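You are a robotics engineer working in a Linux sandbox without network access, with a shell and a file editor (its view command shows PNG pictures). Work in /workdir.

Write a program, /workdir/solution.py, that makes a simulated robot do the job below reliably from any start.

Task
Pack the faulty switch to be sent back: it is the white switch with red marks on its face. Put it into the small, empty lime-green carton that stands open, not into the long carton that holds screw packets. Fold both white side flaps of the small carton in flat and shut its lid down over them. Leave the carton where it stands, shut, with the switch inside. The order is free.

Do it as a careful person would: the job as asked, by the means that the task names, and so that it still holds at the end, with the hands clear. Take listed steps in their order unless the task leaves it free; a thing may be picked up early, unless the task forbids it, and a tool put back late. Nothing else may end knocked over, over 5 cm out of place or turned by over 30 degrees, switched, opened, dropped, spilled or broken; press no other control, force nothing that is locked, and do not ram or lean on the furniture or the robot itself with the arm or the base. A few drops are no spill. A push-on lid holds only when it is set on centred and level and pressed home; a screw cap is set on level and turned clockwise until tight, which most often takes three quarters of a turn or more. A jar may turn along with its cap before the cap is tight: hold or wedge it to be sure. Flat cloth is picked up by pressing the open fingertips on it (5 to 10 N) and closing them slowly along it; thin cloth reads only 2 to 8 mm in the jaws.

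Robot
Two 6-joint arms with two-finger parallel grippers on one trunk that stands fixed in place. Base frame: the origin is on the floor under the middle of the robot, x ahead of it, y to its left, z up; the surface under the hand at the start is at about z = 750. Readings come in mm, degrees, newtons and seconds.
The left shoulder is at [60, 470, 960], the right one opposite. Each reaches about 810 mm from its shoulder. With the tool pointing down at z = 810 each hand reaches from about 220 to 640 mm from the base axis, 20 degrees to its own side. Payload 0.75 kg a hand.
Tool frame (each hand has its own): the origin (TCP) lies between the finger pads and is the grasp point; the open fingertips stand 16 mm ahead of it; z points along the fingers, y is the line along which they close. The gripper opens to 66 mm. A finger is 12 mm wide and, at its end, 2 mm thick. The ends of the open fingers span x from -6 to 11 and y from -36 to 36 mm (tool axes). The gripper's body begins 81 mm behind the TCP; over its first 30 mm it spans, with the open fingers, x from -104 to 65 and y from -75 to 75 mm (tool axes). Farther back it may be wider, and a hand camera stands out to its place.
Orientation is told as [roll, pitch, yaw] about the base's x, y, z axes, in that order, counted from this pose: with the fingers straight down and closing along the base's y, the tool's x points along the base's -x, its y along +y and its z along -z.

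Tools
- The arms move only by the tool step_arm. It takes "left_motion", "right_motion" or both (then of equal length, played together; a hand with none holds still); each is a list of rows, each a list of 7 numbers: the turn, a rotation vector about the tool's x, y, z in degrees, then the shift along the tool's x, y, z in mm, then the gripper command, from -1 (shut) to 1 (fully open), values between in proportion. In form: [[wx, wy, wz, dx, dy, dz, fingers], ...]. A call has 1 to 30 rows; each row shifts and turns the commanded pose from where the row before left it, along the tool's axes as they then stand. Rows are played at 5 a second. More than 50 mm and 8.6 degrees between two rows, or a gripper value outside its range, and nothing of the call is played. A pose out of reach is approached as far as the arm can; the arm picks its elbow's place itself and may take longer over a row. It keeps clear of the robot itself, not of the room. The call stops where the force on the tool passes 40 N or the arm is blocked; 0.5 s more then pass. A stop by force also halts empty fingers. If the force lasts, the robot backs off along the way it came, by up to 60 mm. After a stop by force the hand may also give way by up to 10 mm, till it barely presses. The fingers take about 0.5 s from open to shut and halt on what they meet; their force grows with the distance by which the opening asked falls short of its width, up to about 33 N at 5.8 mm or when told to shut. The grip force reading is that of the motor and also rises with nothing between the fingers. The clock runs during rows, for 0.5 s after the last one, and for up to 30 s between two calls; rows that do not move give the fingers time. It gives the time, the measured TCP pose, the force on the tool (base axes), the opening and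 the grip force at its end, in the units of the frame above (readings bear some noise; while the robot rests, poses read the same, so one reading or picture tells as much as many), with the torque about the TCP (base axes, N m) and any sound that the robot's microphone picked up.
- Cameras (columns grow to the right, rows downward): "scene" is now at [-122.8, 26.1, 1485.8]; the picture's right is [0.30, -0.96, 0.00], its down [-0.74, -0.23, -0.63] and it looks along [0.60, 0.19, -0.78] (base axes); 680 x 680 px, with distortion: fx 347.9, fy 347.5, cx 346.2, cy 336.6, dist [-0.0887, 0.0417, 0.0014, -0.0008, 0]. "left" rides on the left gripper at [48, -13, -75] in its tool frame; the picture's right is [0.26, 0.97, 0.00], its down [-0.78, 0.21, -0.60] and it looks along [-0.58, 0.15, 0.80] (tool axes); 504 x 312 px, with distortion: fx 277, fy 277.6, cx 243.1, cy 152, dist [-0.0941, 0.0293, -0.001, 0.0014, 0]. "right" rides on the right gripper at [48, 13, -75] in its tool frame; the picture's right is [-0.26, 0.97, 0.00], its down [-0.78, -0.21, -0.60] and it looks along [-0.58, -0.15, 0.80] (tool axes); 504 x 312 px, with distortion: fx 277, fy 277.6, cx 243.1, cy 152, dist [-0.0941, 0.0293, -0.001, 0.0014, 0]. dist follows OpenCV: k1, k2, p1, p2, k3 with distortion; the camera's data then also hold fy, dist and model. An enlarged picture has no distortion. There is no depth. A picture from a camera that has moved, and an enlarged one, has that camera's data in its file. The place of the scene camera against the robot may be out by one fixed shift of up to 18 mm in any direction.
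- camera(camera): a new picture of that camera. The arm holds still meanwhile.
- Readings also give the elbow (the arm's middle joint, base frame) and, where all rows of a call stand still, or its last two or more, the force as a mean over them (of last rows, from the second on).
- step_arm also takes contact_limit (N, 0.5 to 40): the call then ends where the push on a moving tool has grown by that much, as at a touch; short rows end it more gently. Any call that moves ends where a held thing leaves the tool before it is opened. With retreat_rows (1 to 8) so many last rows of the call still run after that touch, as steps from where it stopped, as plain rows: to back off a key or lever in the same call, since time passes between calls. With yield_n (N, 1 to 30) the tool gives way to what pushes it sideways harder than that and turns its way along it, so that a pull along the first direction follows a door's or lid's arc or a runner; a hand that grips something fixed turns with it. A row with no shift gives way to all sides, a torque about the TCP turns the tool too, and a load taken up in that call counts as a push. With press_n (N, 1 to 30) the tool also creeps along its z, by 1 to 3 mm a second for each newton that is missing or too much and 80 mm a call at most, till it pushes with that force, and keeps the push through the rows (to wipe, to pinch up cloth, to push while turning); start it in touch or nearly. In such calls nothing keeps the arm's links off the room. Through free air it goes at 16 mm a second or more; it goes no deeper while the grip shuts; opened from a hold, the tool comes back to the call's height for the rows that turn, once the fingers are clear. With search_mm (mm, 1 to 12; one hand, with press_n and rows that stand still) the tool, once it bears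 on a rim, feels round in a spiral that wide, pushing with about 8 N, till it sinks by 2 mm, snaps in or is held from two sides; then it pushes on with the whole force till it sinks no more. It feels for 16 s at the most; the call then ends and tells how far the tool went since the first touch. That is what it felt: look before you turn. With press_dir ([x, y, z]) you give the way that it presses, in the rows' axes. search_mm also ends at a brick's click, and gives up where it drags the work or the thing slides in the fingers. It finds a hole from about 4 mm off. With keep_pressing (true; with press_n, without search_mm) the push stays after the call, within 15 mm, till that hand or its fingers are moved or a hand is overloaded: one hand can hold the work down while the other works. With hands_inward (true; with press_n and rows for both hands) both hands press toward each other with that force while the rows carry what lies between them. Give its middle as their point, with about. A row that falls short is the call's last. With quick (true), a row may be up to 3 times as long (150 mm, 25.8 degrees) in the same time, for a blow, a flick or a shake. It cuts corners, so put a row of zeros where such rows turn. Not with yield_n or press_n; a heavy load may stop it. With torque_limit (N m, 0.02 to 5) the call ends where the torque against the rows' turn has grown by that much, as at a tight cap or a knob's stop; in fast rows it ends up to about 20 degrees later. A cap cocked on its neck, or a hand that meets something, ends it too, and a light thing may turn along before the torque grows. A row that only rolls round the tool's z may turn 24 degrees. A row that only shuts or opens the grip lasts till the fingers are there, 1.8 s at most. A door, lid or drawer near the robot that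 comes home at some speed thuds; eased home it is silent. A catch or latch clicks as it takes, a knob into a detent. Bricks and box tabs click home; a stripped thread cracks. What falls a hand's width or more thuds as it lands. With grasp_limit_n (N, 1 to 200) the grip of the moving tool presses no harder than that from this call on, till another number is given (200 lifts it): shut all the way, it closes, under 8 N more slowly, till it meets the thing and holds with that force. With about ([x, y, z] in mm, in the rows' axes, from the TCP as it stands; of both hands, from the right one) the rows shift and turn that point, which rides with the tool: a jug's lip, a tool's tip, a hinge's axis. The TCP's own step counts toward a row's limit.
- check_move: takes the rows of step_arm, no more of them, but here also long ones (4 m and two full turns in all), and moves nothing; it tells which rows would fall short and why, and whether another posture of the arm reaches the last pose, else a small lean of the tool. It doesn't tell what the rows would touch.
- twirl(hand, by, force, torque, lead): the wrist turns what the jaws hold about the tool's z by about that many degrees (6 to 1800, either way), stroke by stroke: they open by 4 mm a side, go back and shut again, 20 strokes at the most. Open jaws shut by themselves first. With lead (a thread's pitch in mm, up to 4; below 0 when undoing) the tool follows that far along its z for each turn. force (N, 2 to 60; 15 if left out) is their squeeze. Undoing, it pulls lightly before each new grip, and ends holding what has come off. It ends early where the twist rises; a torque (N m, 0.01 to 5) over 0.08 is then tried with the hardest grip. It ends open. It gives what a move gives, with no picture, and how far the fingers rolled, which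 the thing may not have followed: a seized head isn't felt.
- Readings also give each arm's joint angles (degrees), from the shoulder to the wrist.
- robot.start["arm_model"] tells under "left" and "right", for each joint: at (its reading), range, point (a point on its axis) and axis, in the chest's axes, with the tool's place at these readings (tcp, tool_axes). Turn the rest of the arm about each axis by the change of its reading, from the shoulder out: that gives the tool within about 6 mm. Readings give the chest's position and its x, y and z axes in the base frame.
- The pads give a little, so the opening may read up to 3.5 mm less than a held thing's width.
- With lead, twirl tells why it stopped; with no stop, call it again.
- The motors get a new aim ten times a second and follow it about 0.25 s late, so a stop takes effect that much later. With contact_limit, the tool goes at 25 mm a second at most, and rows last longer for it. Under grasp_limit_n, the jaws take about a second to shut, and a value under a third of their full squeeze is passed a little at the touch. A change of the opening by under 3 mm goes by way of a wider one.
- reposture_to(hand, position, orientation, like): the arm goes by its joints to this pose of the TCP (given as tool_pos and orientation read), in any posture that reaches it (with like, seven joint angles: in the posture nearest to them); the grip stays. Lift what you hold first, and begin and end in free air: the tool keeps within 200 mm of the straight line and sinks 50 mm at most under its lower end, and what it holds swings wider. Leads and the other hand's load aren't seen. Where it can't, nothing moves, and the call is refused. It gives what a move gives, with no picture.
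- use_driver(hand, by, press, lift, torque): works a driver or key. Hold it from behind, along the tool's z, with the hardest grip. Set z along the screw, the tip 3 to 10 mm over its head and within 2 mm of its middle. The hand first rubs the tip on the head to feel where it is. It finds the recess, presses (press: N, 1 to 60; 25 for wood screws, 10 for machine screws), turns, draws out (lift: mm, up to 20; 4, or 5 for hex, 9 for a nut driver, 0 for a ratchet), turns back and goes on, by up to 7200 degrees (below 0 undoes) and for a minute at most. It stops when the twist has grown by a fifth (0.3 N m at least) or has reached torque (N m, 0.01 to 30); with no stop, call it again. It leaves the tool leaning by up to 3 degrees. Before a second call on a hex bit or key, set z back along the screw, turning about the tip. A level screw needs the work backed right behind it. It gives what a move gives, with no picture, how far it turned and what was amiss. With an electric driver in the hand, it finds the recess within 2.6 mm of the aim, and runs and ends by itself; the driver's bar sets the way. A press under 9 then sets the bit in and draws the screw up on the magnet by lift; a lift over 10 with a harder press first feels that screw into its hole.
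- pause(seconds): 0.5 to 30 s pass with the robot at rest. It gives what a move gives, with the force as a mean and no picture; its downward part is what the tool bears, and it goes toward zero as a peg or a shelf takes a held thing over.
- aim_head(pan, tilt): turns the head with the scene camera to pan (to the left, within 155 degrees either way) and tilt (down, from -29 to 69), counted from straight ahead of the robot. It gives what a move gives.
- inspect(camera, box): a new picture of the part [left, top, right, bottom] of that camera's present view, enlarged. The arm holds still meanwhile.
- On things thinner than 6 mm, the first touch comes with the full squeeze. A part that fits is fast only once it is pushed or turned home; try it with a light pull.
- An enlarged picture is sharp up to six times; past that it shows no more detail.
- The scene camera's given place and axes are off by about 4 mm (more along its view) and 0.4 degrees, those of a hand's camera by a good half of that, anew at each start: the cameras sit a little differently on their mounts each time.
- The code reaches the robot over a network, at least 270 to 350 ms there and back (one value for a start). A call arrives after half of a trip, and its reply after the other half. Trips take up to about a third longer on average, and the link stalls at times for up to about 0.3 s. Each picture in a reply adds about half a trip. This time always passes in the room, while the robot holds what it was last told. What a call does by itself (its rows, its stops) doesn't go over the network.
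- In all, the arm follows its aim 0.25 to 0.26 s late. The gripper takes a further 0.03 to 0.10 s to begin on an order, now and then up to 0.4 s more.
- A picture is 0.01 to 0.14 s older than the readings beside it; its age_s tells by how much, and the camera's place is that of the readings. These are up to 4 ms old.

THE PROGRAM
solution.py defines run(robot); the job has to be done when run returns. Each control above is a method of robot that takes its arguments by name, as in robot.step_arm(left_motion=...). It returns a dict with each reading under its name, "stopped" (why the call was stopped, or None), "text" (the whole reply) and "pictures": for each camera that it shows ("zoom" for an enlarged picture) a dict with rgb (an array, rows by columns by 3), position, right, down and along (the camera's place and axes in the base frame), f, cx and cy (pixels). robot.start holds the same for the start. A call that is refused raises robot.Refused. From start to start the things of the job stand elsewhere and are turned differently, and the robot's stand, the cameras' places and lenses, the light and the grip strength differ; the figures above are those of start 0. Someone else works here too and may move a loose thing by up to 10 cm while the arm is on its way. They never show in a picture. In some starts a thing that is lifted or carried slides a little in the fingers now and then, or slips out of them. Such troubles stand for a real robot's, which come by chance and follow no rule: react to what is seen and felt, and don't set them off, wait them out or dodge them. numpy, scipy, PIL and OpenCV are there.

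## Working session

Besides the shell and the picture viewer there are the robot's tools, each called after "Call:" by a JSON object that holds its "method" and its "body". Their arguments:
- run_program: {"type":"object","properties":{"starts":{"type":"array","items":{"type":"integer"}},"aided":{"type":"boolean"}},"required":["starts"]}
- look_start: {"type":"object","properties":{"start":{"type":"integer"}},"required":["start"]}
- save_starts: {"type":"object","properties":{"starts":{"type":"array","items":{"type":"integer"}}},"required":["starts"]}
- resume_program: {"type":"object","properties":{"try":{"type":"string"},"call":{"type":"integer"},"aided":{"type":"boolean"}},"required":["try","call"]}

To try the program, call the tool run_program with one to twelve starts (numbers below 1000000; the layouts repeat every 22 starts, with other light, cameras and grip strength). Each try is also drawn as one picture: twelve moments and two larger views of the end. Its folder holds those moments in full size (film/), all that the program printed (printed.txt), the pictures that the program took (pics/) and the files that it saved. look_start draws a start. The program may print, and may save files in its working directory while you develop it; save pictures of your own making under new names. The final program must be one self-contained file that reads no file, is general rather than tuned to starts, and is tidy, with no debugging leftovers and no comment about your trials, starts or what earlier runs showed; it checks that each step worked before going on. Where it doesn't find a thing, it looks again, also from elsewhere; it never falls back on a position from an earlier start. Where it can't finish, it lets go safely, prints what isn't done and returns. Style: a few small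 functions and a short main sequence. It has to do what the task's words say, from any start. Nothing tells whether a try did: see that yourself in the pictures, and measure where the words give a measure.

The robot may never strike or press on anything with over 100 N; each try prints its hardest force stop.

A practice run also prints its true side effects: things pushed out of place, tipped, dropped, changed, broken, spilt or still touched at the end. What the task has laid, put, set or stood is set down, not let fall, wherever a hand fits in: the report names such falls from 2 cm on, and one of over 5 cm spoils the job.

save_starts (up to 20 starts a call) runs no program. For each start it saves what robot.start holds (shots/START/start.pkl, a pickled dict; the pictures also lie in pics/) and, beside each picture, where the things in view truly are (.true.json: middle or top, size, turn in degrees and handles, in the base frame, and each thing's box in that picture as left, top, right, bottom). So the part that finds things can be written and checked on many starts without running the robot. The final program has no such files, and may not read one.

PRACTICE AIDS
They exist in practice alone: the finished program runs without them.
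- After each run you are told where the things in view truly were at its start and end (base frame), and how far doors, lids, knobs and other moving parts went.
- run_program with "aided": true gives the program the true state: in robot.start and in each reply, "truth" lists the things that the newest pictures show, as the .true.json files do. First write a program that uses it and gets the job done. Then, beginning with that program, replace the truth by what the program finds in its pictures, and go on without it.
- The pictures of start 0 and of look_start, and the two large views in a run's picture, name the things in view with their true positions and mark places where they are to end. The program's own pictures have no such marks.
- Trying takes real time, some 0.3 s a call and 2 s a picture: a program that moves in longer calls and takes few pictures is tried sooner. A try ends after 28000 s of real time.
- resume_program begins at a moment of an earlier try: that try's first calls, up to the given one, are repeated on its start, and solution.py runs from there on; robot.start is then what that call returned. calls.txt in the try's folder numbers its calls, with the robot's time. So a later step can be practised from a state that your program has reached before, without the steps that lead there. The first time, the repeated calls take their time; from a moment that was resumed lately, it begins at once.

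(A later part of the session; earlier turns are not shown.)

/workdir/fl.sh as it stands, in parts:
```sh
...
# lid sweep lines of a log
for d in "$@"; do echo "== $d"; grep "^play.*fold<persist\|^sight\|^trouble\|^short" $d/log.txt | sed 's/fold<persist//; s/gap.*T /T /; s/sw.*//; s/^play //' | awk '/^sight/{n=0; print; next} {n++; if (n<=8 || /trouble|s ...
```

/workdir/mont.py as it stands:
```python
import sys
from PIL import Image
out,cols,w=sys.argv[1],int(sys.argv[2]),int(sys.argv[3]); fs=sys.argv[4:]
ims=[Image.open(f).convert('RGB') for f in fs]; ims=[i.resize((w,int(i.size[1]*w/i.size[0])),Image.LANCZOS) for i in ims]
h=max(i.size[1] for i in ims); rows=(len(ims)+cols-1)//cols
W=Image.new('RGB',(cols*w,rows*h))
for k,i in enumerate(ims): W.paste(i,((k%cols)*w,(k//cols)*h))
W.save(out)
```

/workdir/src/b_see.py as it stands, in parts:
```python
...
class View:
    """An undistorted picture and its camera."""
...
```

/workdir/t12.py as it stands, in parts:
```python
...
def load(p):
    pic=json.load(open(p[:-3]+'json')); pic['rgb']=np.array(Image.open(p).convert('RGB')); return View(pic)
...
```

Call:
{"method": "run_program", "body": {"starts": [103,104,105,106,107,108,109]}}

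```text
start 103: the program ran to its end; ended at 235 s after 128 calls; force stops 0; side effects: none; picture: runs/024_start103/film.png
truly, at the start (base frame, mm): red-crossed returned switch middle [387.0, -189.0, 758.0], turned -110.0 degrees; small lime carton middle [322.0, 18.0, 782.0], turned 64.0 degrees; small lime carton left flap middle [263.0, -87.0, 838.0], turned to 130.0 degrees (shut 0.0, open 175.0); small lime carton right flap middle [369.0, 129.0, 838.0], turned to 130.0 degrees (shut 0.0, open 175.0); small lime carton lid middle [226.0, 65.0, 870.0], turned to 130.2 degrees (shut 0.0, open 170.0); piano switch rocker middle [387.0, -189.0, 769.0], turned to 0.0 degrees (shut 0.0, open 10.0); green card scrap middle [510.0, -16.0, 753.0], its own corners [[481.0, 0.0, 753.0], [516.0, -49.0, 753.0], [539.0, -32.0, 752.0], [504.0, 16.0, 754.0]], 100% lying open; blue bottle cap middle [345.0, 396.0, 758.0], turned -90.0 degrees; clear wrapper middle [534.0, -125.0, 754.0], its own corners [[563.0, -182.0, 752.0], [580.0, -83.0, 752.0], [510.0, -67.0, 755.0], [485.0, -164.0, 752.0]], 98% lying open; clear wrapper middle [554.0, 166.0, 755.0], its own corners [[495.0, 186.0, 753.0], [565.0, 104.0, 753.0], [614.0, 150.0, 755.0], [546.0, 227.0, 757.0]], 98% lying open
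truly, at the end (base frame, mm): red-crossed returned switch middle [320.0, 17.0, 760.0], turned 154.0 degrees; small lime carton middle [319.0, 16.0, 782.0], turned 64.0 degrees; small lime carton left flap middle [284.0, -40.0, 813.0], turned to 0.0 degrees (shut 0.0, open 175.0); small lime carton right flap middle [343.0, 79.0, 813.0], turned to 0.0 degrees (shut 0.0, open 175.0); small lime carton lid middle [326.0, 13.0, 815.0], turned to -0.0 degrees (shut 0.0, open 170.0); blue bottle cap middle [345.0, 396.0, 758.0], turned -90.0 degrees; blanking plate middle [454.0, -526.0, 768.0], turned 180.0 degrees; spare phone middle [314.0, -568.0, 755.0], turned -82.0 degrees; blanking plate middle [518.0, -515.0, 782.0], turned -97.0 degrees; blanking plate middle [503.0, -523.0, 766.0], turned 37.0 degrees; blanking plate middle [505.0, -550.0, 765.0], turned -180.0 degrees; green bottle cap middle [491.0, -588.0, 762.0], turned -90.0 degrees; earbud case lid middle [399.0, -668.0, 774.0], turned to -0.0 degrees (shut 0.0, open 100.0); blanking plate middle [542.0, -511.0, 764.0], turned -97.0 degrees; earbud case middle [399.0, -667.0, 760.0], turned -42.0 degrees; fennel sachet middle [504.0, -589.0, 754.0], its own corners [[464.0, -554.0, 754.0], [464.0, -624.0, 754.0], [545.0, -624.0, 754.0], [545.0, -554.0, 754.0]], 100% lying open
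truly, parts that move: small lime carton left flap turns from 0 (shut) to 175 (open) degrees: 130 at the start, -0 to 130.1 on the way, 0 at the end; small lime carton right flap turns from 0 (shut) to 175 (open) degrees: 130 at the start, -0 to 130.2 on the way, 0 at the end; small lime carton lid turns from 0 (shut) to 170 (open) degrees: 130.2 at the start, -0 to 130.8 on the way, -0 at the end; piano switch rocker turns from 0 (shut) to 10 (open) degrees: 0 at the start, 0 to 0 on the way, 0 at the end; earbud case lid turns from 0 (shut) to 100 (open) degrees: -0 at the start, -0 to -0 on the way, -0 at the end; red tester power switch turns from -7 (shut) to 7 (open) degrees: -7 at the start, -7 to -7 on the way, -7 at the end; piano switch rocker turns from 0 (shut) to 10 (open) degrees: 0 at the start, 0 to 0 on the way, 0 at the end; piano switch rocker turns from 0 (shut) to 10 (open) degrees: 0 at the start, 0 to 0 on the way, 0 at the end
Done: the switch is in the carton, with the flaps folded in and the lid shut.

start 104: the program ran to its end; ended at 303 s after 167 calls; force stops 0; side effects: none; picture: runs/024_start104/film.png
truly, at the start (base frame, mm): red-crossed returned switch middle [349.0, -99.0, 758.0], turned -120.0 degrees; small lime carton middle [300.0, 152.0, 782.0], turned -86.0 degrees; small lime carton left flap middle [299.0, 272.0, 838.0], turned to 130.0 degrees (shut 0.0, open 175.0); small lime carton right flap middle [315.0, 33.0, 838.0], turned to 130.0 degrees (shut 0.0, open 175.0); small lime carton lid middle [406.0, 159.0, 870.0], turned to 130.2 degrees (shut 0.0, open 170.0); piano switch rocker middle [349.0, -99.0, 769.0], turned to 0.0 degrees (shut 0.0, open 10.0); green card scrap middle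 [460.0, 34.0, 753.0], its own corners [[431.0, 50.0, 753.0], [466.0, 1.0, 753.0], [489.0, 18.0, 752.0], [454.0, 66.0, 754.0]], 100% lying open; clear wrapper middle [484.0, -75.0, 754.0], its own corners [[513.0, -132.0, 752.0], [530.0, -33.0, 752.0], [460.0, -17.0, 755.0], [435.0, -114.0, 752.0]], 98% lying open; blue bottle cap middle [295.0, 407.0, 758.0], turned -90.0 degrees; clear wrapper middle [504.0, 216.0, 755.0], its own corners [[445.0, 236.0, 753.0], [515.0, 154.0, 753.0], [564.0, 200.0, 755.0], [496.0, 278.0, 757.0]], 98% lying open; piano switch rocker middle [609.0, 34.0, 771.0], turned to 0.0 degrees (shut 0.0, open 10.0); wrapped piano switch middle [609.0, 34.0, 761.0], turned -35.0 degrees; clear wrapper middle [499.0, 314.0, 756.0], its own corners [[441.0, 288.0, 756.0], [547.0, 273.0, 753.0], [557.0, 339.0, 760.0], [452.0, 357.0, 753.0]], 100% lying open; clear switch sleeve middle [625.0, 23.0, 761.0], its own corners [[564.0, 39.0, 762.0], [662.0, -29.0, 757.0], [686.0, 5.0, 757.0], [589.0, 74.0, 762.0]], 85% lying open; piano switch rocker middle [617.0, -96.0, 771.0], turned to 0.0 degrees (shut 0.0, open 10.0); wrapped piano switch middle [617.0, -96.0, 761.0], turned -110.0 degrees
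truly, at the end (base frame, mm): red-crossed returned switch middle [292.0, 155.0, 760.0], turned 5.0 degrees; small lime carton middle [299.0, 159.0, 782.0], turned -86.0 degrees; small lime carton left flap middle [301.0, 226.0, 813.0], turned to -0.0 degrees (shut 0.0, open 175.0); small lime carton right flap middle [310.0, 93.0, 813.0], turned to -0.0 degrees (shut 0.0, open 175.0); small lime carton lid middle [292.0, 158.0, 815.0], turned to -0.0 degrees (shut 0.0, open 170.0); blanking plate middle [404.0, -476.0, 768.0], turned 180.0 degrees; blanking plate middle [468.0, -465.0, 782.0], turned -97.0 degrees; blue bottle cap middle [295.0, 407.0, 758.0], turned -90.0 degrees; spare phone middle [264.0, -518.0, 755.0], turned -82.0 degrees; earbud case lid middle [349.0, -618.0, 774.0], turned to -0.0 degrees (shut 0.0, open 100.0); blanking plate middle [453.0, -473.0, 766.0], turned 37.0 degrees; blanking plate middle [455.0, -500.0, 765.0], turned -180.0 degrees; green bottle cap middle [441.0, -538.0, 762.0], turned -90.0 degrees; earbud case middle [349.0, -617.0, 760.0], turned -42.0 degrees; fennel sachet middle [455.0, -539.0, 754.0], its own corners [[414.0, -504.0, 754.0], [414.0, -574.0, 754.0], [495.0, -574.0, 754.0], [495.0, -504.0, 754.0]], 100% lying open; blanking plate middle [492.0, -461.0, 764.0], turned -97.0 degrees
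truly, parts that move: small lime carton left flap turns from 0 (shut) to 175 (open) degrees: 130 at the start, -0 to 130.1 on the way, -0 at the end; small lime carton right flap turns from 0 (shut) to 175 (open) degrees: 130 at the start, -0 to 130.2 on the way, -0 at the end; small lime carton lid turns from 0 (shut) to 170 (open) degrees: 130.2 at the start, -0 to 130.9 on the way, -0 at the end; piano switch rocker turns from 0 (shut) to 10 (open) degrees: 0 at the start, 0 to 0 on the way, 0 at the end; piano switch rocker turns from 0 (shut) to 10 (open) degrees: 0 at the start, 0 to 0 on the way, 0 at the end; piano switch rocker turns from 0 (shut) to 10 (open) degrees: 0 at the start, 0 to 0 on the way, 0 at the end; earbud case lid turns from 0 (shut) to 100 (open) degrees: -0 at the start, -0 to -0 on the way, -0 at the end; piano switch rocker turns from 0 (shut) to 10 (open) degrees: 0 at the start, 0 to 0 on the way, 0 at the end
Done: the switch is in the carton, with the flaps folded in and the lid shut.

start 105: the program ran to its end; ended at 236 s after 129 calls; force stops 0; side effects: none; picture: runs/024_start105/film.png
truly, at the start (base frame, mm): red-crossed returned switch middle [333.0, -470.0, 758.0], turned 74.0 degrees; small lime carton middle [308.0, -44.0, 782.0], turned -83.0 degrees; small lime carton left flap middle [301.0, 76.0, 838.0], turned to 130.0 degrees (shut 0.0, open 175.0); small lime carton right flap middle [329.0, -162.0, 838.0], turned to 130.0 degrees (shut 0.0, open 175.0); small lime carton lid middle [414.0, -31.0, 870.0], turned to 130.2 degrees (shut 0.0, open 170.0); blue bottle cap middle [295.0, 170.0, 758.0], turned -90.0 degrees; clear wrapper middle [504.0, 166.0, 755.0], its own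 corners [[445.0, 186.0, 753.0], [515.0, 104.0, 753.0], [564.0, 150.0, 755.0], [496.0, 228.0, 757.0]], 98% lying open; clear wrapper middle [548.0, 61.0, 755.0], its own corners [[502.0, 36.0, 752.0], [576.0, 18.0, 764.0], [595.0, 82.0, 752.0], [517.0, 105.0, 754.0]], 95% lying open; clear wrapper middle [484.0, -125.0, 754.0], its own corners [[513.0, -182.0, 752.0], [530.0, -83.0, 752.0], [460.0, -67.0, 755.0], [435.0, -164.0, 752.0]], 98% lying open; clear wrapper middle [499.0, 264.0, 756.0], its own corners [[441.0, 238.0, 756.0], [547.0, 223.0, 753.0], [557.0, 289.0, 760.0], [452.0, 307.0, 753.0]], 100% lying open; piano switch rocker middle [609.0, -16.0, 771.0], turned to 0.0 degrees (shut 0.0, open 10.0); piano switch rocker middle [333.0, -470.0, 769.0], turned to 0.0 degrees (shut 0.0, open 10.0); wrapped piano switch middle [609.0, -16.0, 761.0], turned -35.0 degrees; clear switch sleeve middle [625.0, -27.0, 761.0], its own corners [[564.0, -11.0, 762.0], [662.0, -79.0, 757.0], [686.0, -45.0, 757.0], [589.0, 24.0, 762.0]], 85% lying open; clear wrapper middle [622.0, 168.0, 756.0], its own corners [[610.0, 110.0, 766.0], [684.0, 168.0, 759.0], [632.0, 227.0, 753.0], [562.0, 170.0, 752.0]], 100% lying open; wrapped screw packet middle [566.0, -276.0, 757.0], its own corners [[584.0, -292.0, 757.0], [575.0, -254.0, 756.0], [547.0, -261.0, 757.0], [557.0, -298.0, 757.0]], 100% lying open
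truly, at the end (base frame, mm): red-crossed returned switch middle [305.0, -44.0, 760.0], turned -175.0 degrees; small lime carton middle [303.0, -46.0, 782.0], turned -85.0 degrees; small lime carton left flap middle [304.0, 21.0, 813.0], turned to -0.0 degrees (shut 0.0, open 175.0); small lime carton right flap middle [316.0, -111.0, 813.0], turned to -0.0 degrees (shut 0.0, open 175.0); small lime carton lid middle [296.0, -46.0, 815.0], turned to -0.0 degrees (shut 0.0, open 170.0); blanking plate middle [404.0, -526.0, 768.0], turned 180.0 degrees; blanking plate middle [468.0, -515.0, 782.0], turned -97.0 degrees; blanking plate middle [453.0, -523.0, 766.0], turned 37.0 degrees; blanking plate middle [455.0, -550.0, 765.0], turned -180.0 degrees; spare phone middle [264.0, -568.0, 755.0], turned -82.0 degrees; green bottle cap middle [441.0, -588.0, 762.0], turned -90.0 degrees; blanking plate middle [492.0, -511.0, 764.0], turned -97.0 degrees; earbud case lid middle [349.0, -668.0, 774.0], turned to -0.0 degrees (shut 0.0, open 100.0); blanking plate middle [526.0, -539.0, 774.0], turned 152.0 degrees; fennel sachet middle [454.0, -589.0, 754.0], its own corners [[414.0, -554.0, 754.0], [414.0, -624.0, 754.0], [495.0, -624.0, 754.0], [495.0, -554.0, 754.0]], 100% lying open; socket insert middle [521.0, -528.0, 760.0], turned 7.0 degrees
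truly, parts that move: small lime carton left flap turns from 0 (shut) to 175 (open) degrees: 130 at the start, -0 to 130.1 on the way, -0 at the end; small lime carton right flap turns from 0 (shut) to 175 (open) degrees: 130 at the start, -0 to 130.2 on the way, -0 at the end; small lime carton lid turns from 0 (shut) to 170 (open) degrees: 130.2 at the start, -0 to 130.8 on the way, -0 at the end; piano switch rocker turns from 0 (shut) to 10 (open) degrees: 0 at the start, 0 to 0 on the way, 0 at the end; piano switch rocker turns from 0 (shut) to 10 (open) degrees: 0 at the start, 0 to 0 on the way, 0 at the end; piano switch rocker turns from 0 (shut) to 10 (open) degrees: 0 at the start, 0 to 0 on the way, 0 at the end; earbud case lid turns from 0 (shut) to 100 (open) degrees: -0 at the start, -0 to -0 on the way, -0 at the end; piano switch rocker turns from 0 (shut) to 10 (open) degrees: 0 at the start, 0 to 0 on the way, 0 at the end
Done: the switch is in the carton, with the flaps folded in and the lid shut.

start 106: the program ran to its end; ended at 329 s after 175 calls; force stops 0; side effects: none; picture: runs/024_start106/film.png
truly, at the start (base frame, mm): red-crossed returned switch middle [273.0, -228.0, 758.0], turned 103.0 degrees; small lime carton middle [338.0, 123.0, 782.0], turned 133.0 degrees; small lime carton left flap middle [414.0, 30.0, 838.0], turned to 130.0 degrees (shut 0.0, open 175.0); small lime carton right flap middle [252.0, 207.0, 838.0], turned to 130.0 degrees (shut 0.0, open 175.0); small lime carton lid middle [260.0, 51.0, 870.0], turned to 130.2 degrees (shut 0.0, open 170.0); green card scrap middle [510.0, -16.0, 753.0], its own corners [[481.0, 0.0, 753.0], [516.0, -49.0, 753.0], [539.0, -32.0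, 752.0], [504.0, 16.0, 754.0]], 100% lying open; piano switch rocker middle [273.0, -228.0, 769.0], turned to 0.0 degrees (shut 0.0, open 10.0); clear wrapper middle [534.0, -125.0, 754.0], its own corners [[563.0, -182.0, 752.0], [580.0, -83.0, 752.0], [510.0, -67.0, 755.0], [485.0, -164.0, 752.0]], 98% lying open; blue bottle cap middle [298.0, 310.0, 758.0], turned -90.0 degrees; clear wrapper middle [598.0, 61.0, 755.0], its own corners [[552.0, 36.0, 752.0], [626.0, 18.0, 764.0], [645.0, 82.0, 752.0], [567.0, 105.0, 754.0]], 95% lying open; clear wrapper middle [554.0, 166.0, 755.0], its own corners [[495.0, 186.0, 753.0], [565.0, 104.0, 753.0], [614.0, 150.0, 755.0], [546.0, 227.0, 757.0]], 98% lying open; piano switch rocker middle [659.0, -16.0, 771.0], turned to 0.0 degrees (shut 0.0, open 10.0); clear wrapper middle [549.0, 264.0, 756.0], its own corners [[491.0, 238.0, 756.0], [597.0, 223.0, 753.0], [607.0, 289.0, 760.0], [502.0, 307.0, 753.0]], 100% lying open; wrapped piano switch middle [659.0, -16.0, 761.0], turned -35.0 degrees; clear switch sleeve middle [675.0, -27.0, 761.0], its own corners [[614.0, -11.0, 762.0], [712.0, -79.0, 757.0], [736.0, -45.0, 757.0], [639.0, 24.0, 762.0]], 85% lying open; piano switch rocker middle [667.0, -146.0, 771.0], turned to 0.0 degrees (shut 0.0, open 10.0)
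truly, at the end (base frame, mm): red-crossed returned switch middle [363.0, 141.0, 760.0], turned -134.0 degrees; small lime carton middle [343.0, 118.0, 782.0], turned 132.0 degrees; small lime carton left flap middle [383.0, 64.0, 813.0], turned to 0.0 degrees (shut 0.0, open 175.0); small lime carton right flap middle [294.0, 162.0, 813.0], turned to 0.0 degrees (shut 0.0, open 175.0); small lime carton lid middle [348.0, 122.0, 815.0], turned to -0.0 degrees (shut 0.0, open 170.0); blanking plate middle [454.0, -526.0, 768.0], turned 180.0 degrees; spare phone middle [314.0, -568.0, 755.0], turned -82.0 degrees; blanking plate middle [518.0, -515.0, 782.0], turned -97.0 degrees; blue bottle cap middle [298.0, 310.0, 758.0], turned -90.0 degrees; blanking plate middle [503.0, -523.0, 766.0], turned 37.0 degrees; blanking plate middle [505.0, -550.0, 765.0], turned -180.0 degrees; earbud case lid middle [399.0, -668.0, 774.0], turned to -0.0 degrees (shut 0.0, open 100.0); green bottle cap middle [491.0, -588.0, 762.0], turned -90.0 degrees; blanking plate middle [542.0, -511.0, 764.0], turned -97.0 degrees; earbud case middle [399.0, -667.0, 760.0], turned -42.0 degrees; fennel sachet middle [504.0, -589.0, 754.0], its own corners [[464.0, -554.0, 754.0], [464.0, -624.0, 754.0], [545.0, -624.0, 754.0], [545.0, -554.0, 754.0]], 100% lying open
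truly, parts that move: small lime carton left flap turns from 0 (shut) to 175 (open) degrees: 130 at the start, -0 to 130.1 on the way, 0 at the end; small lime carton right flap turns from 0 (shut) to 175 (open) degrees: 130 at the start, -0 to 130.2 on the way, 0 at the end; small lime carton lid turns from 0 (shut) to 170 (open) degrees: 130.2 at the start, -0 to 130.8 on the way, -0 at the end; piano switch rocker turns from 0 (shut) to 10 (open) degrees: 0 at the start, 0 to 0 on the way, -0 at the end; piano switch rocker turns from 0 (shut) to 10 (open) degrees: 0 at the start, 0 to 0 on the way, 0 at the end; piano switch rocker turns from 0 (shut) to 10 (open) degrees: 0 at the start, 0 to 0 on the way, 0 at the end; earbud case lid turns from 0 (shut) to 100 (open) degrees: -0 at the start, -0 to -0 on the way, -0 at the end; piano switch rocker turns from 0 (shut) to 10 (open) degrees: 0 at the start, 0 to 0 on the way, 0 at the end
Done: the switch is in the carton, with the flaps folded in and the lid shut.

start 107: the program ran to its end; ended at 238 s after 134 calls; force stops 0; side effects: none; picture: runs/024_start107/film.png
truly, at the start (base frame, mm): red-crossed returned switch middle [481.0, -346.0, 758.0], turned -141.0 degrees; small lime carton middle [358.0, -120.0, 782.0], turned 33.0 degrees; small lime carton left flap middle [254.0, -180.0, 838.0], turned to 130.0 degrees (shut 0.0, open 175.0); small lime carton right flap middle [454.0, -48.0, 838.0], turned to 130.0 degrees (shut 0.0, open 175.0); small lime carton lid middle [299.0, -31.0, 870.0], turned to 130.2 degrees (shut 0.0, open 170.0); blue bottle cap middle [395.0, 215.0, 758.0], turned -90.0 degrees; green card scrap middle [560.0, -16.0, 753.0], its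 own corners [[531.0, 0.0, 753.0], [566.0, -48.0, 753.0], [589.0, -32.0, 752.0], [554.0, 16.0, 754.0]], 100% lying open; piano switch rocker middle [481.0, -346.0, 769.0], turned to 0.0 degrees (shut 0.0, open 10.0); clear wrapper middle [604.0, 167.0, 755.0], its own corners [[545.0, 186.0, 753.0], [615.0, 104.0, 753.0], [664.0, 150.0, 755.0], [596.0, 228.0, 757.0]], 98% lying open; clear wrapper middle [584.0, -125.0, 754.0], its own corners [[613.0, -182.0, 752.0], [630.0, -83.0, 752.0], [560.0, -67.0, 755.0], [535.0, -163.0, 752.0]], 98% lying open; clear wrapper middle [648.0, 61.0, 755.0], its own corners [[602.0, 36.0, 752.0], [676.0, 18.0, 764.0], [695.0, 82.0, 752.0], [617.0, 105.0, 754.0]], 95% lying open; clear wrapper middle [599.0, 264.0, 756.0], its own corners [[541.0, 238.0, 756.0], [647.0, 223.0, 753.0], [657.0, 289.0, 760.0], [552.0, 307.0, 753.0]], 100% lying open; blanking plate middle [504.0, -526.0, 768.0], turned 180.0 degrees; spare phone middle [364.0, -568.0, 755.0], turned -82.0 degrees; piano switch rocker middle [709.0, -16.0, 771.0], turned to 0.0 degrees (shut 0.0, open 10.0); blanking plate middle [568.0, -515.0, 782.0], turned -97.0 degrees
truly, at the end (base frame, mm): red-crossed returned switch middle [371.0, -122.0, 760.0], turned 123.0 degrees; small lime carton middle [364.0, -116.0, 782.0], turned 34.0 degrees; small lime carton left flap middle [305.0, -147.0, 813.0], turned to -0.0 degrees (shut 0.0, open 175.0); small lime carton right flap middle [416.0, -73.0, 813.0], turned to -0.0 degrees (shut 0.0, open 175.0); small lime carton lid middle [368.0, -122.0, 815.0], turned to -0.0 degrees (shut 0.0, open 170.0); spare phone middle [364.0, -568.0, 755.0], turned -82.0 degrees; blanking plate middle [504.0, -526.0, 768.0],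 turned 180.0 degrees; blanking plate middle [568.0, -515.0, 782.0], turned -97.0 degrees; blanking plate middle [553.0, -523.0, 766.0], turned 37.0 degrees; earbud case lid middle [449.0, -668.0, 774.0], turned to -0.0 degrees (shut 0.0, open 100.0); blanking plate middle [556.0, -550.0, 765.0], turned -180.0 degrees; green bottle cap middle [541.0, -588.0, 762.0], turned -90.0 degrees; earbud case middle [449.0, -666.0, 760.0], turned -42.0 degrees; blanking plate middle [592.0, -511.0, 764.0], turned -96.0 degrees; fennel sachet middle [555.0, -589.0, 754.0], its own corners [[514.0, -554.0, 754.0], [514.0, -624.0, 754.0], [595.0, -624.0, 754.0], [595.0, -554.0, 754.0]], 100% lying open; blue bottle cap middle [395.0, 215.0, 758.0], turned -90.0 degrees
truly, parts that move: small lime carton left flap turns from 0 (shut) to 175 (open) degrees: 130 at the start, -0 to 130.2 on the way, -0 at the end; small lime carton right flap turns from 0 (shut) to 175 (open) degrees: 130 at the start, -0 to 130.2 on the way, -0 at the end; small lime carton lid turns from 0 (shut) to 170 (open) degrees: 130.2 at the start, -0 to 131.2 on the way, -0 at the end; piano switch rocker turns from 0 (shut) to 10 (open) degrees: 0 at the start, 0 to 0 on the way, 0 at the end; piano switch rocker turns from 0 (shut) to 10 (open) degrees: 0 at the start, 0 to 0 on the way, 0 at the end; piano switch rocker turns from 0 (shut) to 10 (open) degrees: 0 at the start, 0 to 0 on the way, 0 at the end; earbud case lid turns from 0 (shut) to 100 (open) degrees: -0 at the start, -0 to -0 on the way, -0 at the end; red tester power switch turns from -7 (shut) to 7 (open) degrees: -7 at the start, -7 to -7 on the way, -7 at the end
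Done: the switch is in the carton, with the flaps folded in and the lid shut.

start 108: the program ran to its end; ended at 246 s after 127 calls; force stops 0; side effects: none; picture: runs/024_start108/film.png
truly, at the start (base frame, mm): red-crossed returned switch middle [377.0, -164.0, 758.0], turned 77.0 degrees; small lime carton middle [340.0, 50.0, 782.0], turned 112.0 degrees; small lime carton left flap middle [379.0, -64.0, 838.0], turned to 130.0 degrees (shut 0.0, open 175.0); small lime carton right flap middle [289.0, 159.0, 838.0], turned to 130.0 degrees (shut 0.0, open 175.0); small lime carton lid middle [241.0, 10.0, 870.0], turned to 130.2 degrees (shut 0.0, open 170.0); piano switch rocker middle [377.0, -164.0, 769.0], turned to 0.0 degrees (shut 0.0, open 10.0); blue bottle cap middle [395.0, 299.0, 758.0], turned -90.0 degrees; clear wrapper middle [584.0, -75.0, 754.0], its own corners [[613.0, -132.0, 752.0], [630.0, -33.0, 752.0], [560.0, -17.0, 755.0], [535.0, -113.0, 752.0]], 98% lying open; clear wrapper middle [604.0, 217.0, 755.0], its own corners [[545.0, 236.0, 753.0], [615.0, 154.0, 753.0], [664.0, 200.0, 755.0], [596.0, 278.0, 757.0]], 98% lying open; green card scrap middle [560.0, 34.0, 753.0], its own corners [[531.0, 50.0, 753.0], [566.0, 2.0, 753.0], [589.0, 18.0, 752.0], [554.0, 66.0, 754.0]], 100% lying open; clear wrapper middle [599.0, 314.0, 756.0], its own corners [[541.0, 288.0, 756.0], [647.0, 273.0, 753.0], [657.0, 339.0, 760.0], [552.0, 357.0, 753.0]], 100% lying open; clear wrapper middle [648.0, 111.0, 755.0], its own corners [[602.0, 86.0, 752.0], [676.0, 68.0, 764.0], [695.0, 132.0, 752.0], [617.0, 155.0, 754.0]], 95% lying open; wrapped screw packet middle [666.0, -226.0, 757.0], its own corners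 [[684.0, -241.0, 757.0], [675.0, -204.0, 756.0], [647.0, -211.0, 757.0], [657.0, -248.0, 757.0]], 100% lying open
truly, at the end (base frame, mm): small lime carton middle [342.0, 51.0, 782.0], turned 112.0 degrees; small lime carton left flap middle [360.0, -13.0, 813.0], turned to 0.0 degrees (shut 0.0, open 175.0); small lime carton right flap middle [311.0, 111.0, 813.0], turned to 0.0 degrees (shut 0.0, open 175.0); small lime carton lid middle [349.0, 54.0, 815.0], turned to -0.0 degrees (shut 0.0, open 170.0); spare phone middle [364.0, -518.0, 755.0], turned -82.0 degrees; blanking plate middle [504.0, -476.0, 768.0], turned 180.0 degrees; earbud case lid middle [449.0, -618.0, 774.0], turned to -0.0 degrees (shut 0.0, open 100.0); blue bottle cap middle [395.0, 299.0, 758.0], turned -90.0 degrees; earbud case middle [449.0, -616.0, 760.0], turned -42.0 degrees; blanking plate middle [568.0, -465.0, 782.0], turned -97.0 degrees; blanking plate middle [553.0, -473.0, 766.0], turned 37.0 degrees; green bottle cap middle [541.0, -538.0, 762.0], turned -90.0 degrees; blanking plate middle [556.0, -500.0, 765.0], turned -180.0 degrees; fennel sachet middle [555.0, -539.0, 754.0], its own corners [[514.0, -504.0, 754.0], [514.0, -574.0, 754.0], [595.0, -574.0, 754.0], [595.0, -504.0, 754.0]], 100% lying open; blanking plate middle [592.0, -461.0, 764.0], turned -96.0 degrees; blanking plate middle [626.0, -489.0, 774.0], turned 152.0 degrees
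truly, parts that move: small lime carton left flap turns from 0 (shut) to 175 (open) degrees: 130 at the start, -0 to 130.1 on the way, 0 at the end; small lime carton right flap turns from 0 (shut) to 175 (open) degrees: 130 at the start, -0 to 130.2 on the way, 0 at the end; small lime carton lid turns from 0 (shut) to 170 (open) degrees: 130.2 at the start, 0 to 130.8 on the way, -0 at the end; piano switch rocker turns from 0 (shut) to 10 (open) degrees: 0 at the start, 0 to 0 on the way, 0 at the end; earbud case lid turns from 0 (shut) to 100 (open) degrees: -0 at the start, -0 to -0 on the way, -0 at the end; piano switch rocker turns from 0 (shut) to 10 (open) degrees: 0 at the start, 0 to 0 on the way, 0 at the end; piano switch rocker turns from 0 (shut) to 10 (open) degrees: 0 at the start, 0 to 0 on the way, 0 at the end; piano switch rocker turns from 0 (shut) to 10 (open) degrees: 0 at the start, 0 to 0 on the way, 0 at the end
Done: the switch is in the carton, with the flaps folded in and the lid shut.

start 109: the program ran to its end; ended at 270 s after 136 calls; force stops 0; side effects: none; picture: runs/024_start109/film.png
truly, at the start (base frame, mm): red-crossed returned switch middle [297.0, -282.0, 758.0], turned -72.0 degrees; small lime carton middle [307.0, -93.0, 782.0], turned 70.0 degrees; small lime carton left flap middle [260.0, -204.0, 838.0], turned to 130.0 degrees (shut 0.0, open 175.0); small lime carton right flap middle [341.0, 22.0, 838.0], turned to 130.0 degrees (shut 0.0, open 175.0); small lime carton lid middle [207.0, -57.0, 870.0], turned to 130.2 degrees (shut 0.0, open 170.0); green card scrap middle [460.0, -66.0, 753.0], its own corners [[431.0, -50.0, 753.0], [466.0, -98.0, 753.0], [489.0, -82.0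, 752.0], [454.0, -34.0, 754.0]], 100% lying open; piano switch rocker middle [297.0, -282.0, 769.0], turned to 0.0 degrees (shut 0.0, open 10.0); clear wrapper middle [504.0, 117.0, 755.0], its own corners [[445.0, 136.0, 753.0], [515.0, 54.0, 753.0], [564.0, 100.0, 755.0], [496.0, 178.0, 757.0]], 98% lying open; clear wrapper middle [484.0, -175.0, 754.0], its own corners [[513.0, -232.0, 752.0], [530.0, -133.0, 752.0], [460.0, -117.0, 755.0], [435.0, -213.0, 752.0]], 98% lying open; clear wrapper middle [548.0, 11.0, 755.0], its own corners [[502.0, -14.0, 752.0], [576.0, -32.0, 764.0], [595.0, 32.0, 752.0], [517.0, 55.0, 754.0]], 95% lying open; blue bottle cap middle [260.0, 260.0, 758.0], turned -90.0 degrees; clear wrapper middle [499.0, 214.0, 756.0], its own corners [[441.0, 188.0, 756.0], [547.0, 173.0, 753.0], [557.0, 239.0, 760.0], [452.0, 257.0, 753.0]], 100% lying open; piano switch rocker middle [579.0, -377.0, 771.0], turned to 0.0 degrees (shut 0.0, open 10.0); wrapped screw packet middle [566.0, -326.0, 757.0], its own corners [[584.0, -341.0, 757.0], [575.0, -304.0, 756.0], [547.0, -311.0, 757.0], [557.0, -348.0, 757.0]], 100% lying open; piano switch rocker middle [609.0, -66.0, 771.0], turned to 0.0 degrees (shut 0.0, open 10.0); clear switch sleeve middle [574.0, -358.0, 761.0], its own corners [[610.0, -409.0, 762.0], [578.0, -294.0, 759.0], [539.0, -304.0, 759.0], [569.0, -420.0, 762.0]], 83% lying open
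truly, at the end (base frame, mm): small lime carton middle [308.0, -93.0, 782.0], turned 70.0 degrees; small lime carton left flap middle [279.0, -153.0, 813.0], turned to 0.0 degrees (shut 0.0, open 175.0); small lime carton right flap middle [324.0, -28.0, 813.0], turned to 0.0 degrees (shut 0.0, open 175.0); small lime carton lid middle [315.0, -95.0, 815.0], turned to -0.0 degrees (shut 0.0, open 170.0); blanking plate middle [468.0, -565.0, 782.0], turned -97.0 degrees; blanking plate middle [404.0, -576.0, 768.0], turned 180.0 degrees; blanking plate middle [453.0, -573.0, 766.0], turned 37.0 degrees; blanking plate middle [456.0, -600.0, 765.0], turned -180.0 degrees; blanking plate middle [492.0, -561.0, 764.0], turned -96.0 degrees; green bottle cap middle [441.0, -638.0, 762.0], turned -90.0 degrees; blanking plate middle [526.0, -589.0, 774.0], turned 152.0 degrees; spare phone middle [264.0, -618.0, 755.0], turned -82.0 degrees; socket insert middle [521.0, -578.0, 760.0], turned 7.0 degrees; fennel sachet middle [455.0, -639.0, 754.0], its own corners [[414.0, -604.0, 754.0], [414.0, -674.0, 754.0], [495.0, -674.0, 754.0], [495.0, -604.0, 754.0]], 100% lying open; torn-open carton middle [562.0, 500.0, 753.0], its own corners [[431.0, 404.0, 754.0], [686.0, 396.0, 757.0], [693.0, 596.0, 752.0], [438.0, 604.0, 754.0]], 100% lying open; piano switch rocker middle [579.0, -377.0, 771.0], turned to 0.0 degrees (shut 0.0, open 10.0)
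truly, parts that move: small lime carton left flap turns from 0 (shut) to 175 (open) degrees: 130 at the start, -0 to 130.1 on the way, 0 at the end; small lime carton right flap turns from 0 (shut) to 175 (open) degrees: 130 at the start, -0 to 130.3 on the way, 0 at the end; small lime carton lid turns from 0 (shut) to 170 (open) degrees: 130.2 at the start, -0 to 130.9 on the way, -0 at the end; piano switch rocker turns from 0 (shut) to 10 (open) degrees: 0 at the start, 0 to 0 on the way, 0 at the end; piano switch rocker turns from 0 (shut) to 10 (open) degrees: 0 at the start, 0 to 0 on the way, 0 at the end; piano switch rocker turns from 0 (shut) to 10 (open) degrees: 0 at the start, 0 to 0 on the way, 0 at the end; piano switch rocker turns from 0 (shut) to 10 (open) degrees: 0 at the start, 0 to 0 on the way, 0 at the end; red tester power switch turns from -7 (shut) to 7 (open) degrees: -7 at the start, -7 to -7 on the way, -7 at the end
Done: the switch is in the carton, with the flaps folded in and the lid shut.
```

```bash
cd /workdir; for s in 104 106; do echo == $s; grep "^spot\|^routes\|^trouble\|^grip\|^short" runs/024_start$s/log.txt | sed 's/np.float64//g;s/array//g;s/  */ /g' | cut -c1-200; done; grep -c "thud\|crack" runs/02[34]_*/log.txt; grep -h "thud\|crack\|click" runs/024_*/log.txt | cut -c1-140 | head -30
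```

```text
== 104
spot None
spot [361.6 -94.9 750. ] -120.8
routes ((105.2), 'left', ([ 369., -86., 754., 8., -10., -121.]), ([314., 158., 757., 8., 6., 3.])) ((96.7), 'right', ([363., -93., 754., 5., 9., 59.]), ([ 291., -100., 754., -2., 10., 120.]))
spot [368.1 -95.3 753.1] -123.2
spot [368. -95.3 753.6] -123.4
grip r 86.3 pick_up<pack_switch [368 -94 756 5 9 56] err Fz 0.4 gap 24.3 
grip r 106.6 set_down<carry [291 -99 757 -2 10 120] err Fz -2.3 gap 38.0 
grip r 111.1 set_down<carry [ 306 -133 844 -2 10 120] err Fz -6.5 gap 66.1 
spot [290. -94.7 750. ] -60.1
routes ((39.7), 'left', ([291., -96., 754., 5., -9., -60.]), ([314., 158., 755., 10., -1., 3.]))
spot [290.8 -97.3 749.4] -58.3
spot [291.5 -96.9 749.1] -58.3
grip l 151.7 pick_up<pack_switch [289 -99 750 5 -9 -59] err Fz 2.7 gap 24.3 
grip l 175.7 set_down<carry [316 156 753 10 -2 3] err Fz 0.3 gap 38.4 
grip l 180.6 set_down<carry [278 159 847 10 -1 3] err Fz 0.4 gap 66.1 
spot [312.6 159.4 750. ] 3.6
== 106
spot [ 278. -234.1 750. ] -76.9
routes ((119.7), 'right', ([ 278., -234., 754., 0., 0., 103.]), ([ 278., -150., 753., 0., 0., -30.]))
spot [ 281.9 -233.1 751.8] -76.3
spot [ 282.4 -232.9 751.6] -76.4
grip r 89.4 pick_up<pack_switch [ 285 -229 751 0 0 104] err Fz 0.5 gap 24.1 
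grip r 114.1 set_down<carry [ 280 -147 750 0 1 -30] err Fz -0.2 gap 38.0 
grip r 118.6 set_down<carry [ 261 -138 850 0 1 -30] err Fz -8.6 gap 66.0 
spot [ 279.4 -144.2 750. ] -30.1
routes ((64.9), 'left', ([ 284., -147., 754., 26., -15., -30.]), ([ 346., 118., 763., -8., -6., -138.])) ((122.9), 'right', ([ 278., -143., 754., -9., 5., 150.]), ([ 278., -150., 753., -8., 6., 150.])
spot [ 273.3 -142.6 759.6] -30.7
spot [ 281.2 -146.8 752.9] -30.5
spot [ 274.1 -143.8 756.9] -30.2
spot [ 294.3 -153.2 750. ] -30.0
grip l 164.8 pick_up<pack_switch [ 299 -159 759 26 -16 -30] err Fz 1.9 gap 26.1 
grip l 191.6 set_down<carry [ 347 116 758 -7 -7 -138] err Fz 0.9 gap 38.0 
grip l 196.5 set_down<carry [ 375 139 861 -7 -7 -137] err Fz 1.9 gap 66.0 
spot [355. 119.6 750. ] 0
runs/023_start100/log.txt:1
runs/023_start101/log.txt:1
runs/023_start102/log.txt:2
runs/023_start96/log.txt:2
runs/023_start97/log.txt:0
runs/023_start98/log.txt:1
runs/023_start99/log.txt:2
runs/024_start103/log.txt:1
runs/024_start104/log.txt:2
runs/024_start105/log.txt:2
runs/024_start106/log.txt:2
runs/024_start107/log.txt:1
runs/024_start108/log.txt:2
runs/024_start109/log.txt:2
play r 143.7 press<fold [286 -23 819   0   0  64] err [0.2 0.8 0.3] Fz 8.3 gap 0.0  thud 
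play l 213.2 press<fold [317 218 812   0   0 -87] err [ 1.3 -1.1  1.5] Fz 10.7 gap 0.0  thud 
play l 252.5 press<fold [322 108 813   0  -1 -87] err [ 1.  -1.9  4.2] Fz 5.2 gap 0.0  thud 
play l 141.6 press<fold [313  10 817   0   0 -84] err [ 0.9 -1.4  1.4] Fz 6.1 gap 0.0  thud 
play r 178.7 press<fold [324 -96 816   0   0  97] err [ 0.1  0.6 -0.5] Fz 5.1 gap 0.0  thud 
play r 236.3 press<fold [384  70 813   6  10 -48] err [-0.1  0.5  1.8] Fz 4.9 gap 0.0  thud 
play l 270.9 press<fold [311 149 818   0   0 -48] err [ 0.5 -1.  -0.9] Fz 6.4 gap 0.0  thud 
play l 176.0 press<fold [409 -87 821   9 -14  33] err [ 0.5 -0.9  0.3] Fz -2.2 gap 0.0  thud 
play r 142.9 press<fold [357  -5 820   0   0 113] err [-0.6  0.5 -1.3] Fz 5.3 gap 0.0  thud 
play l 185.5 press<fold [316  94 812   0   0 -67] err [ 0.4 -0.6  1.5] Fz 6.2 gap 0.0  thud 
play r 168.1 press<fold [ 280 -144  810    0    0   70] err [ 0.5 -0.  -0.7] Fz 8.8 gap 0.0  thud 
play l 207.4 press<fold [ 317  -43  816    0    0 -110] err [ 0.9 -1.2  2.5] Fz -0.6 gap 0.0  thud 
```

```bash
cd /workdir && ls runs/024_start106/pics | grep -v json | tr '\n' ' '; awk '/^routes.*left/,/^grip l/' runs/024_start106/log.txt | cut -c1-150 | tail -32
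```

```text
000_left.png 000_right.png 000_scene.png 005_scene.png 006_zoom.png 009_right.png 012_right.png 015_right.png 018_zoom.png 020_left.png 023_left.png 026_left.png 029_zoom.png 030_zoom.png 033_right.png 036_right.png 057_zoom.png 074_right.png 078_zoom.png 082_left.png 084_left.png 086_left.png 092_left.png 107_zoom.png 125_left.png 129_zoom.png 130_zoom.png 136_zoom.png 157_zoom.png 158_zoom.png 161_zoom.png 180_zoom.png 181_zoom.png 186_zoom.png 209_zoom.png routes (np.float64(64.9), 'left', array([ 284., -147.,  754.,   26.,  -15.,  -30.]), array([ 346.,  118.,  763.,   -8.,   -6., -138.])) (np.float64(12
play l 141.8 travel<line_up [ 207 -104  867   27  -15  -30] err [-2.1  0.  -1.9] Fz 2.1 gap 45.9   
play l 143.1 travel<line_up [ 235 -118  818   26  -15  -30] err [ 1.   0.6 -0.5] Fz 3.6 gap 45.9   
spot [ 273.3 -142.6  759.6] -30.7
play l 144.9 line_up<pick_up [ 254 -130  798   26  -15  -31] err [ 1.   0.6 -1. ] Fz 3.8 gap 45.9   
spot [ 281.2 -146.8  752.9] -30.5
play l 146.6 line_up<pick_up [ 261 -135  791   26  -15  -31] err [ 0.4  0.4 -0.9] Fz 3.3 gap 45.9   
spot [ 274.1 -143.8  756.9] -30.2
play l 148.1 line_up<pick_up [ 257 -130  789   26  -14  -30] err [ 3.2  2.3 -7.4] Fz -5.8 gap 45.9   
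play l 149.5 line_up<pick_up [ 257 -129  788   26  -14  -30] err [ 2.5  2.9 -7.9] Fz -7.3 gap 45.5   
play l 150.8 line_up<pick_up [ 257 -129  789   26  -14  -30] err [ 2.5  3.  -7. ] Fz -8.7 gap 45.5   
play l 152.0 line_up<pick_up [ 257 -130  791   26  -14  -30] err [ 2.6  2.5 -5.4] Fz -8.7 gap 45.5   
fallen 0
blob [ 294.3 -153.2] 71.593575 32.51525 0.051682106289614824 2051
spot [ 294.3 -153.2  750. ] -30.0
play l 153.8 line_up<pick_up [ 274 -142  790   26  -15  -30] err [ 0.3 -0.3  0.4] Fz 2.7 gap 45.9   
play l 155.3 pick_up<pack_switch [ 293 -152  769   26  -15  -30] err [ 0.9 -0.4  0.3] Fz 3.5 gap 45.9   
play l 156.4 press<pick_up [ 299 -156  762   26  -15  -30] err [-0.4  0.4  0.1] Fz 3.6 gap 45.9   
play l 157.6 press<pick_up [ 300 -158  761   26  -15  -30] err [ 0.3 -2.1  2.4] Fz 5.8 gap 45.9   
play l 158.6 press<pick_up [ 299 -158  759   26  -16  -30] err [-0.  -2.   2.7] Fz 8.3 gap 45.9   
play l 159.7 press<pick_up [ 300 -158  759   26  -15  -30] err [ 0.3 -2.   5.1] Fz 8.1 gap 45.9   
play l 160.8 press<pick_up [ 299 -159  759   27  -16  -30] err [-0.1 -2.5  7.6] Fz 14.6 gap 46.9   
play l 161.8 press<pick_up [ 299 -160  760   26  -16  -30] err [-0.1 -4.  10.7] Fz 12.2 gap 46.5   
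play l 162.8 press<pick_up [ 299 -160  760   26  -16  -30] err [ 0.3 -0.2 -2. ] Fz 1.4 gap 45.9   
grip l 164.8 pick_up<pack_switch [ 299 -159  759   26  -16  -30] err  Fz 1.9 gap 26.1   
```

```bash
cd /workdir && P=runs/024_start106/pics; python3 mont.py /tmp/m.png 3 504 $P/074_right.png $P/082_left.png $P/084_left.png $P/086_left.png $P/092_left.png $P/125_left.png
```

```text
(no output)
```

View /tmp/m.png

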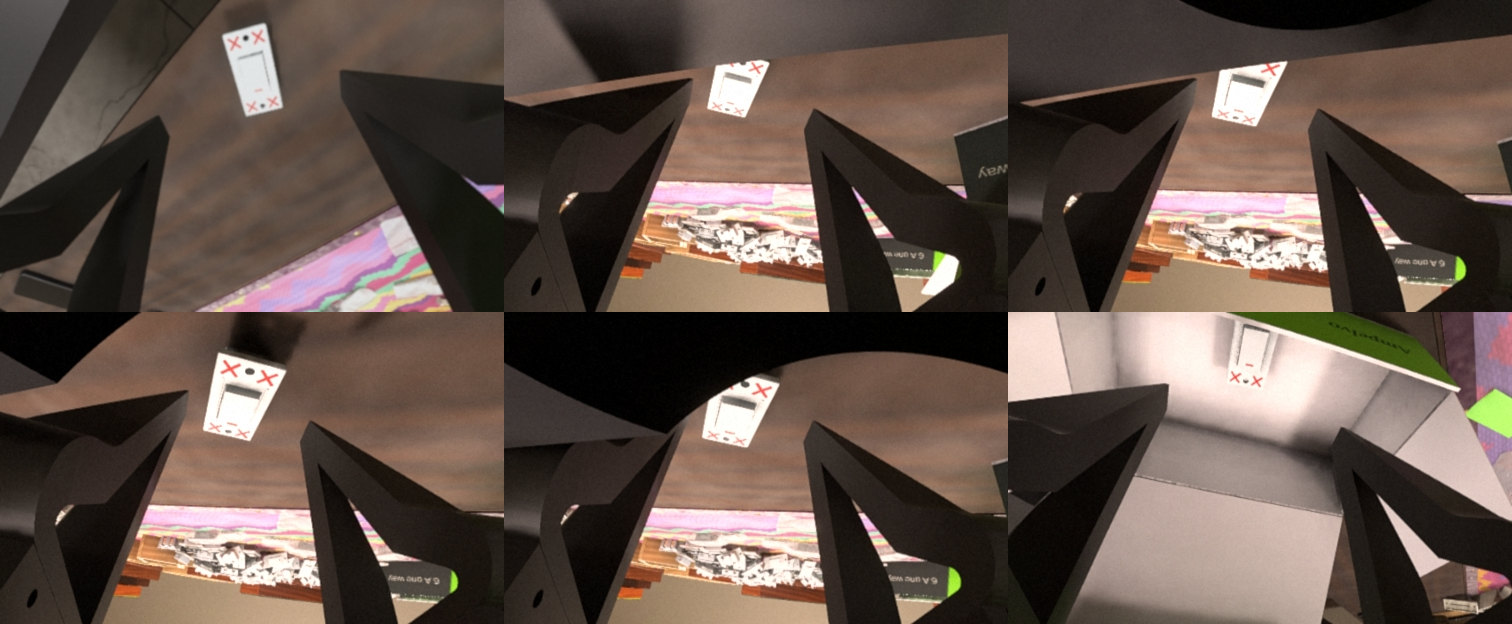

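```bash
cd /workdir && cat > t21.py <<'EOF'
import sys,glob,json
sys.argv[1:]=['[]']
from t16 import *
from PIL import Image
np.set_printoptions(precision=1)
P='runs/024_start106/pics/'
def view(n):
    j=json.load(open(P+n+'.json')); j['rgb']=np.array(Image.open(P+n+'.png').convert('RGB')); return View(j)
for n in ('082_left','084_left','086_left','092_left','005_scene'):
    v=view(n); print(n,v.position,v.axes[:,2]*100)
    Image.fromarray(np.clip(255*(v.rgb/255)**0.6,0,255).astype(np.uint8)).save(f'/tmp/u_{n}.png')
EOF
python3 t21.py; python3 mont.py /tmp/m.png 2 680 /tmp/u_005_scene.png /tmp/u_082_left.png /tmp/u_084_left.png /tmp/u_092_left.png; grep -n "left" runs/024_start106/calls.txt | sed -n 18,30p | cut -c1-220
```

```text
082_left [151.1 -76.6 873.6] [ 84.7 -30.7 -43.4]
084_left [170.2 -88.1 853.5] [ 84.4 -32.  -43. ]
086_left [177.8 -92.6 847.8] [ 84.3 -31.7 -43.4]
092_left [172.2 -88.4 847.5] [ 84.4 -30.7 -44. ]
005_scene [-123.9    0.1 1479.8] [ 57.3   0.1 -81.9]
```

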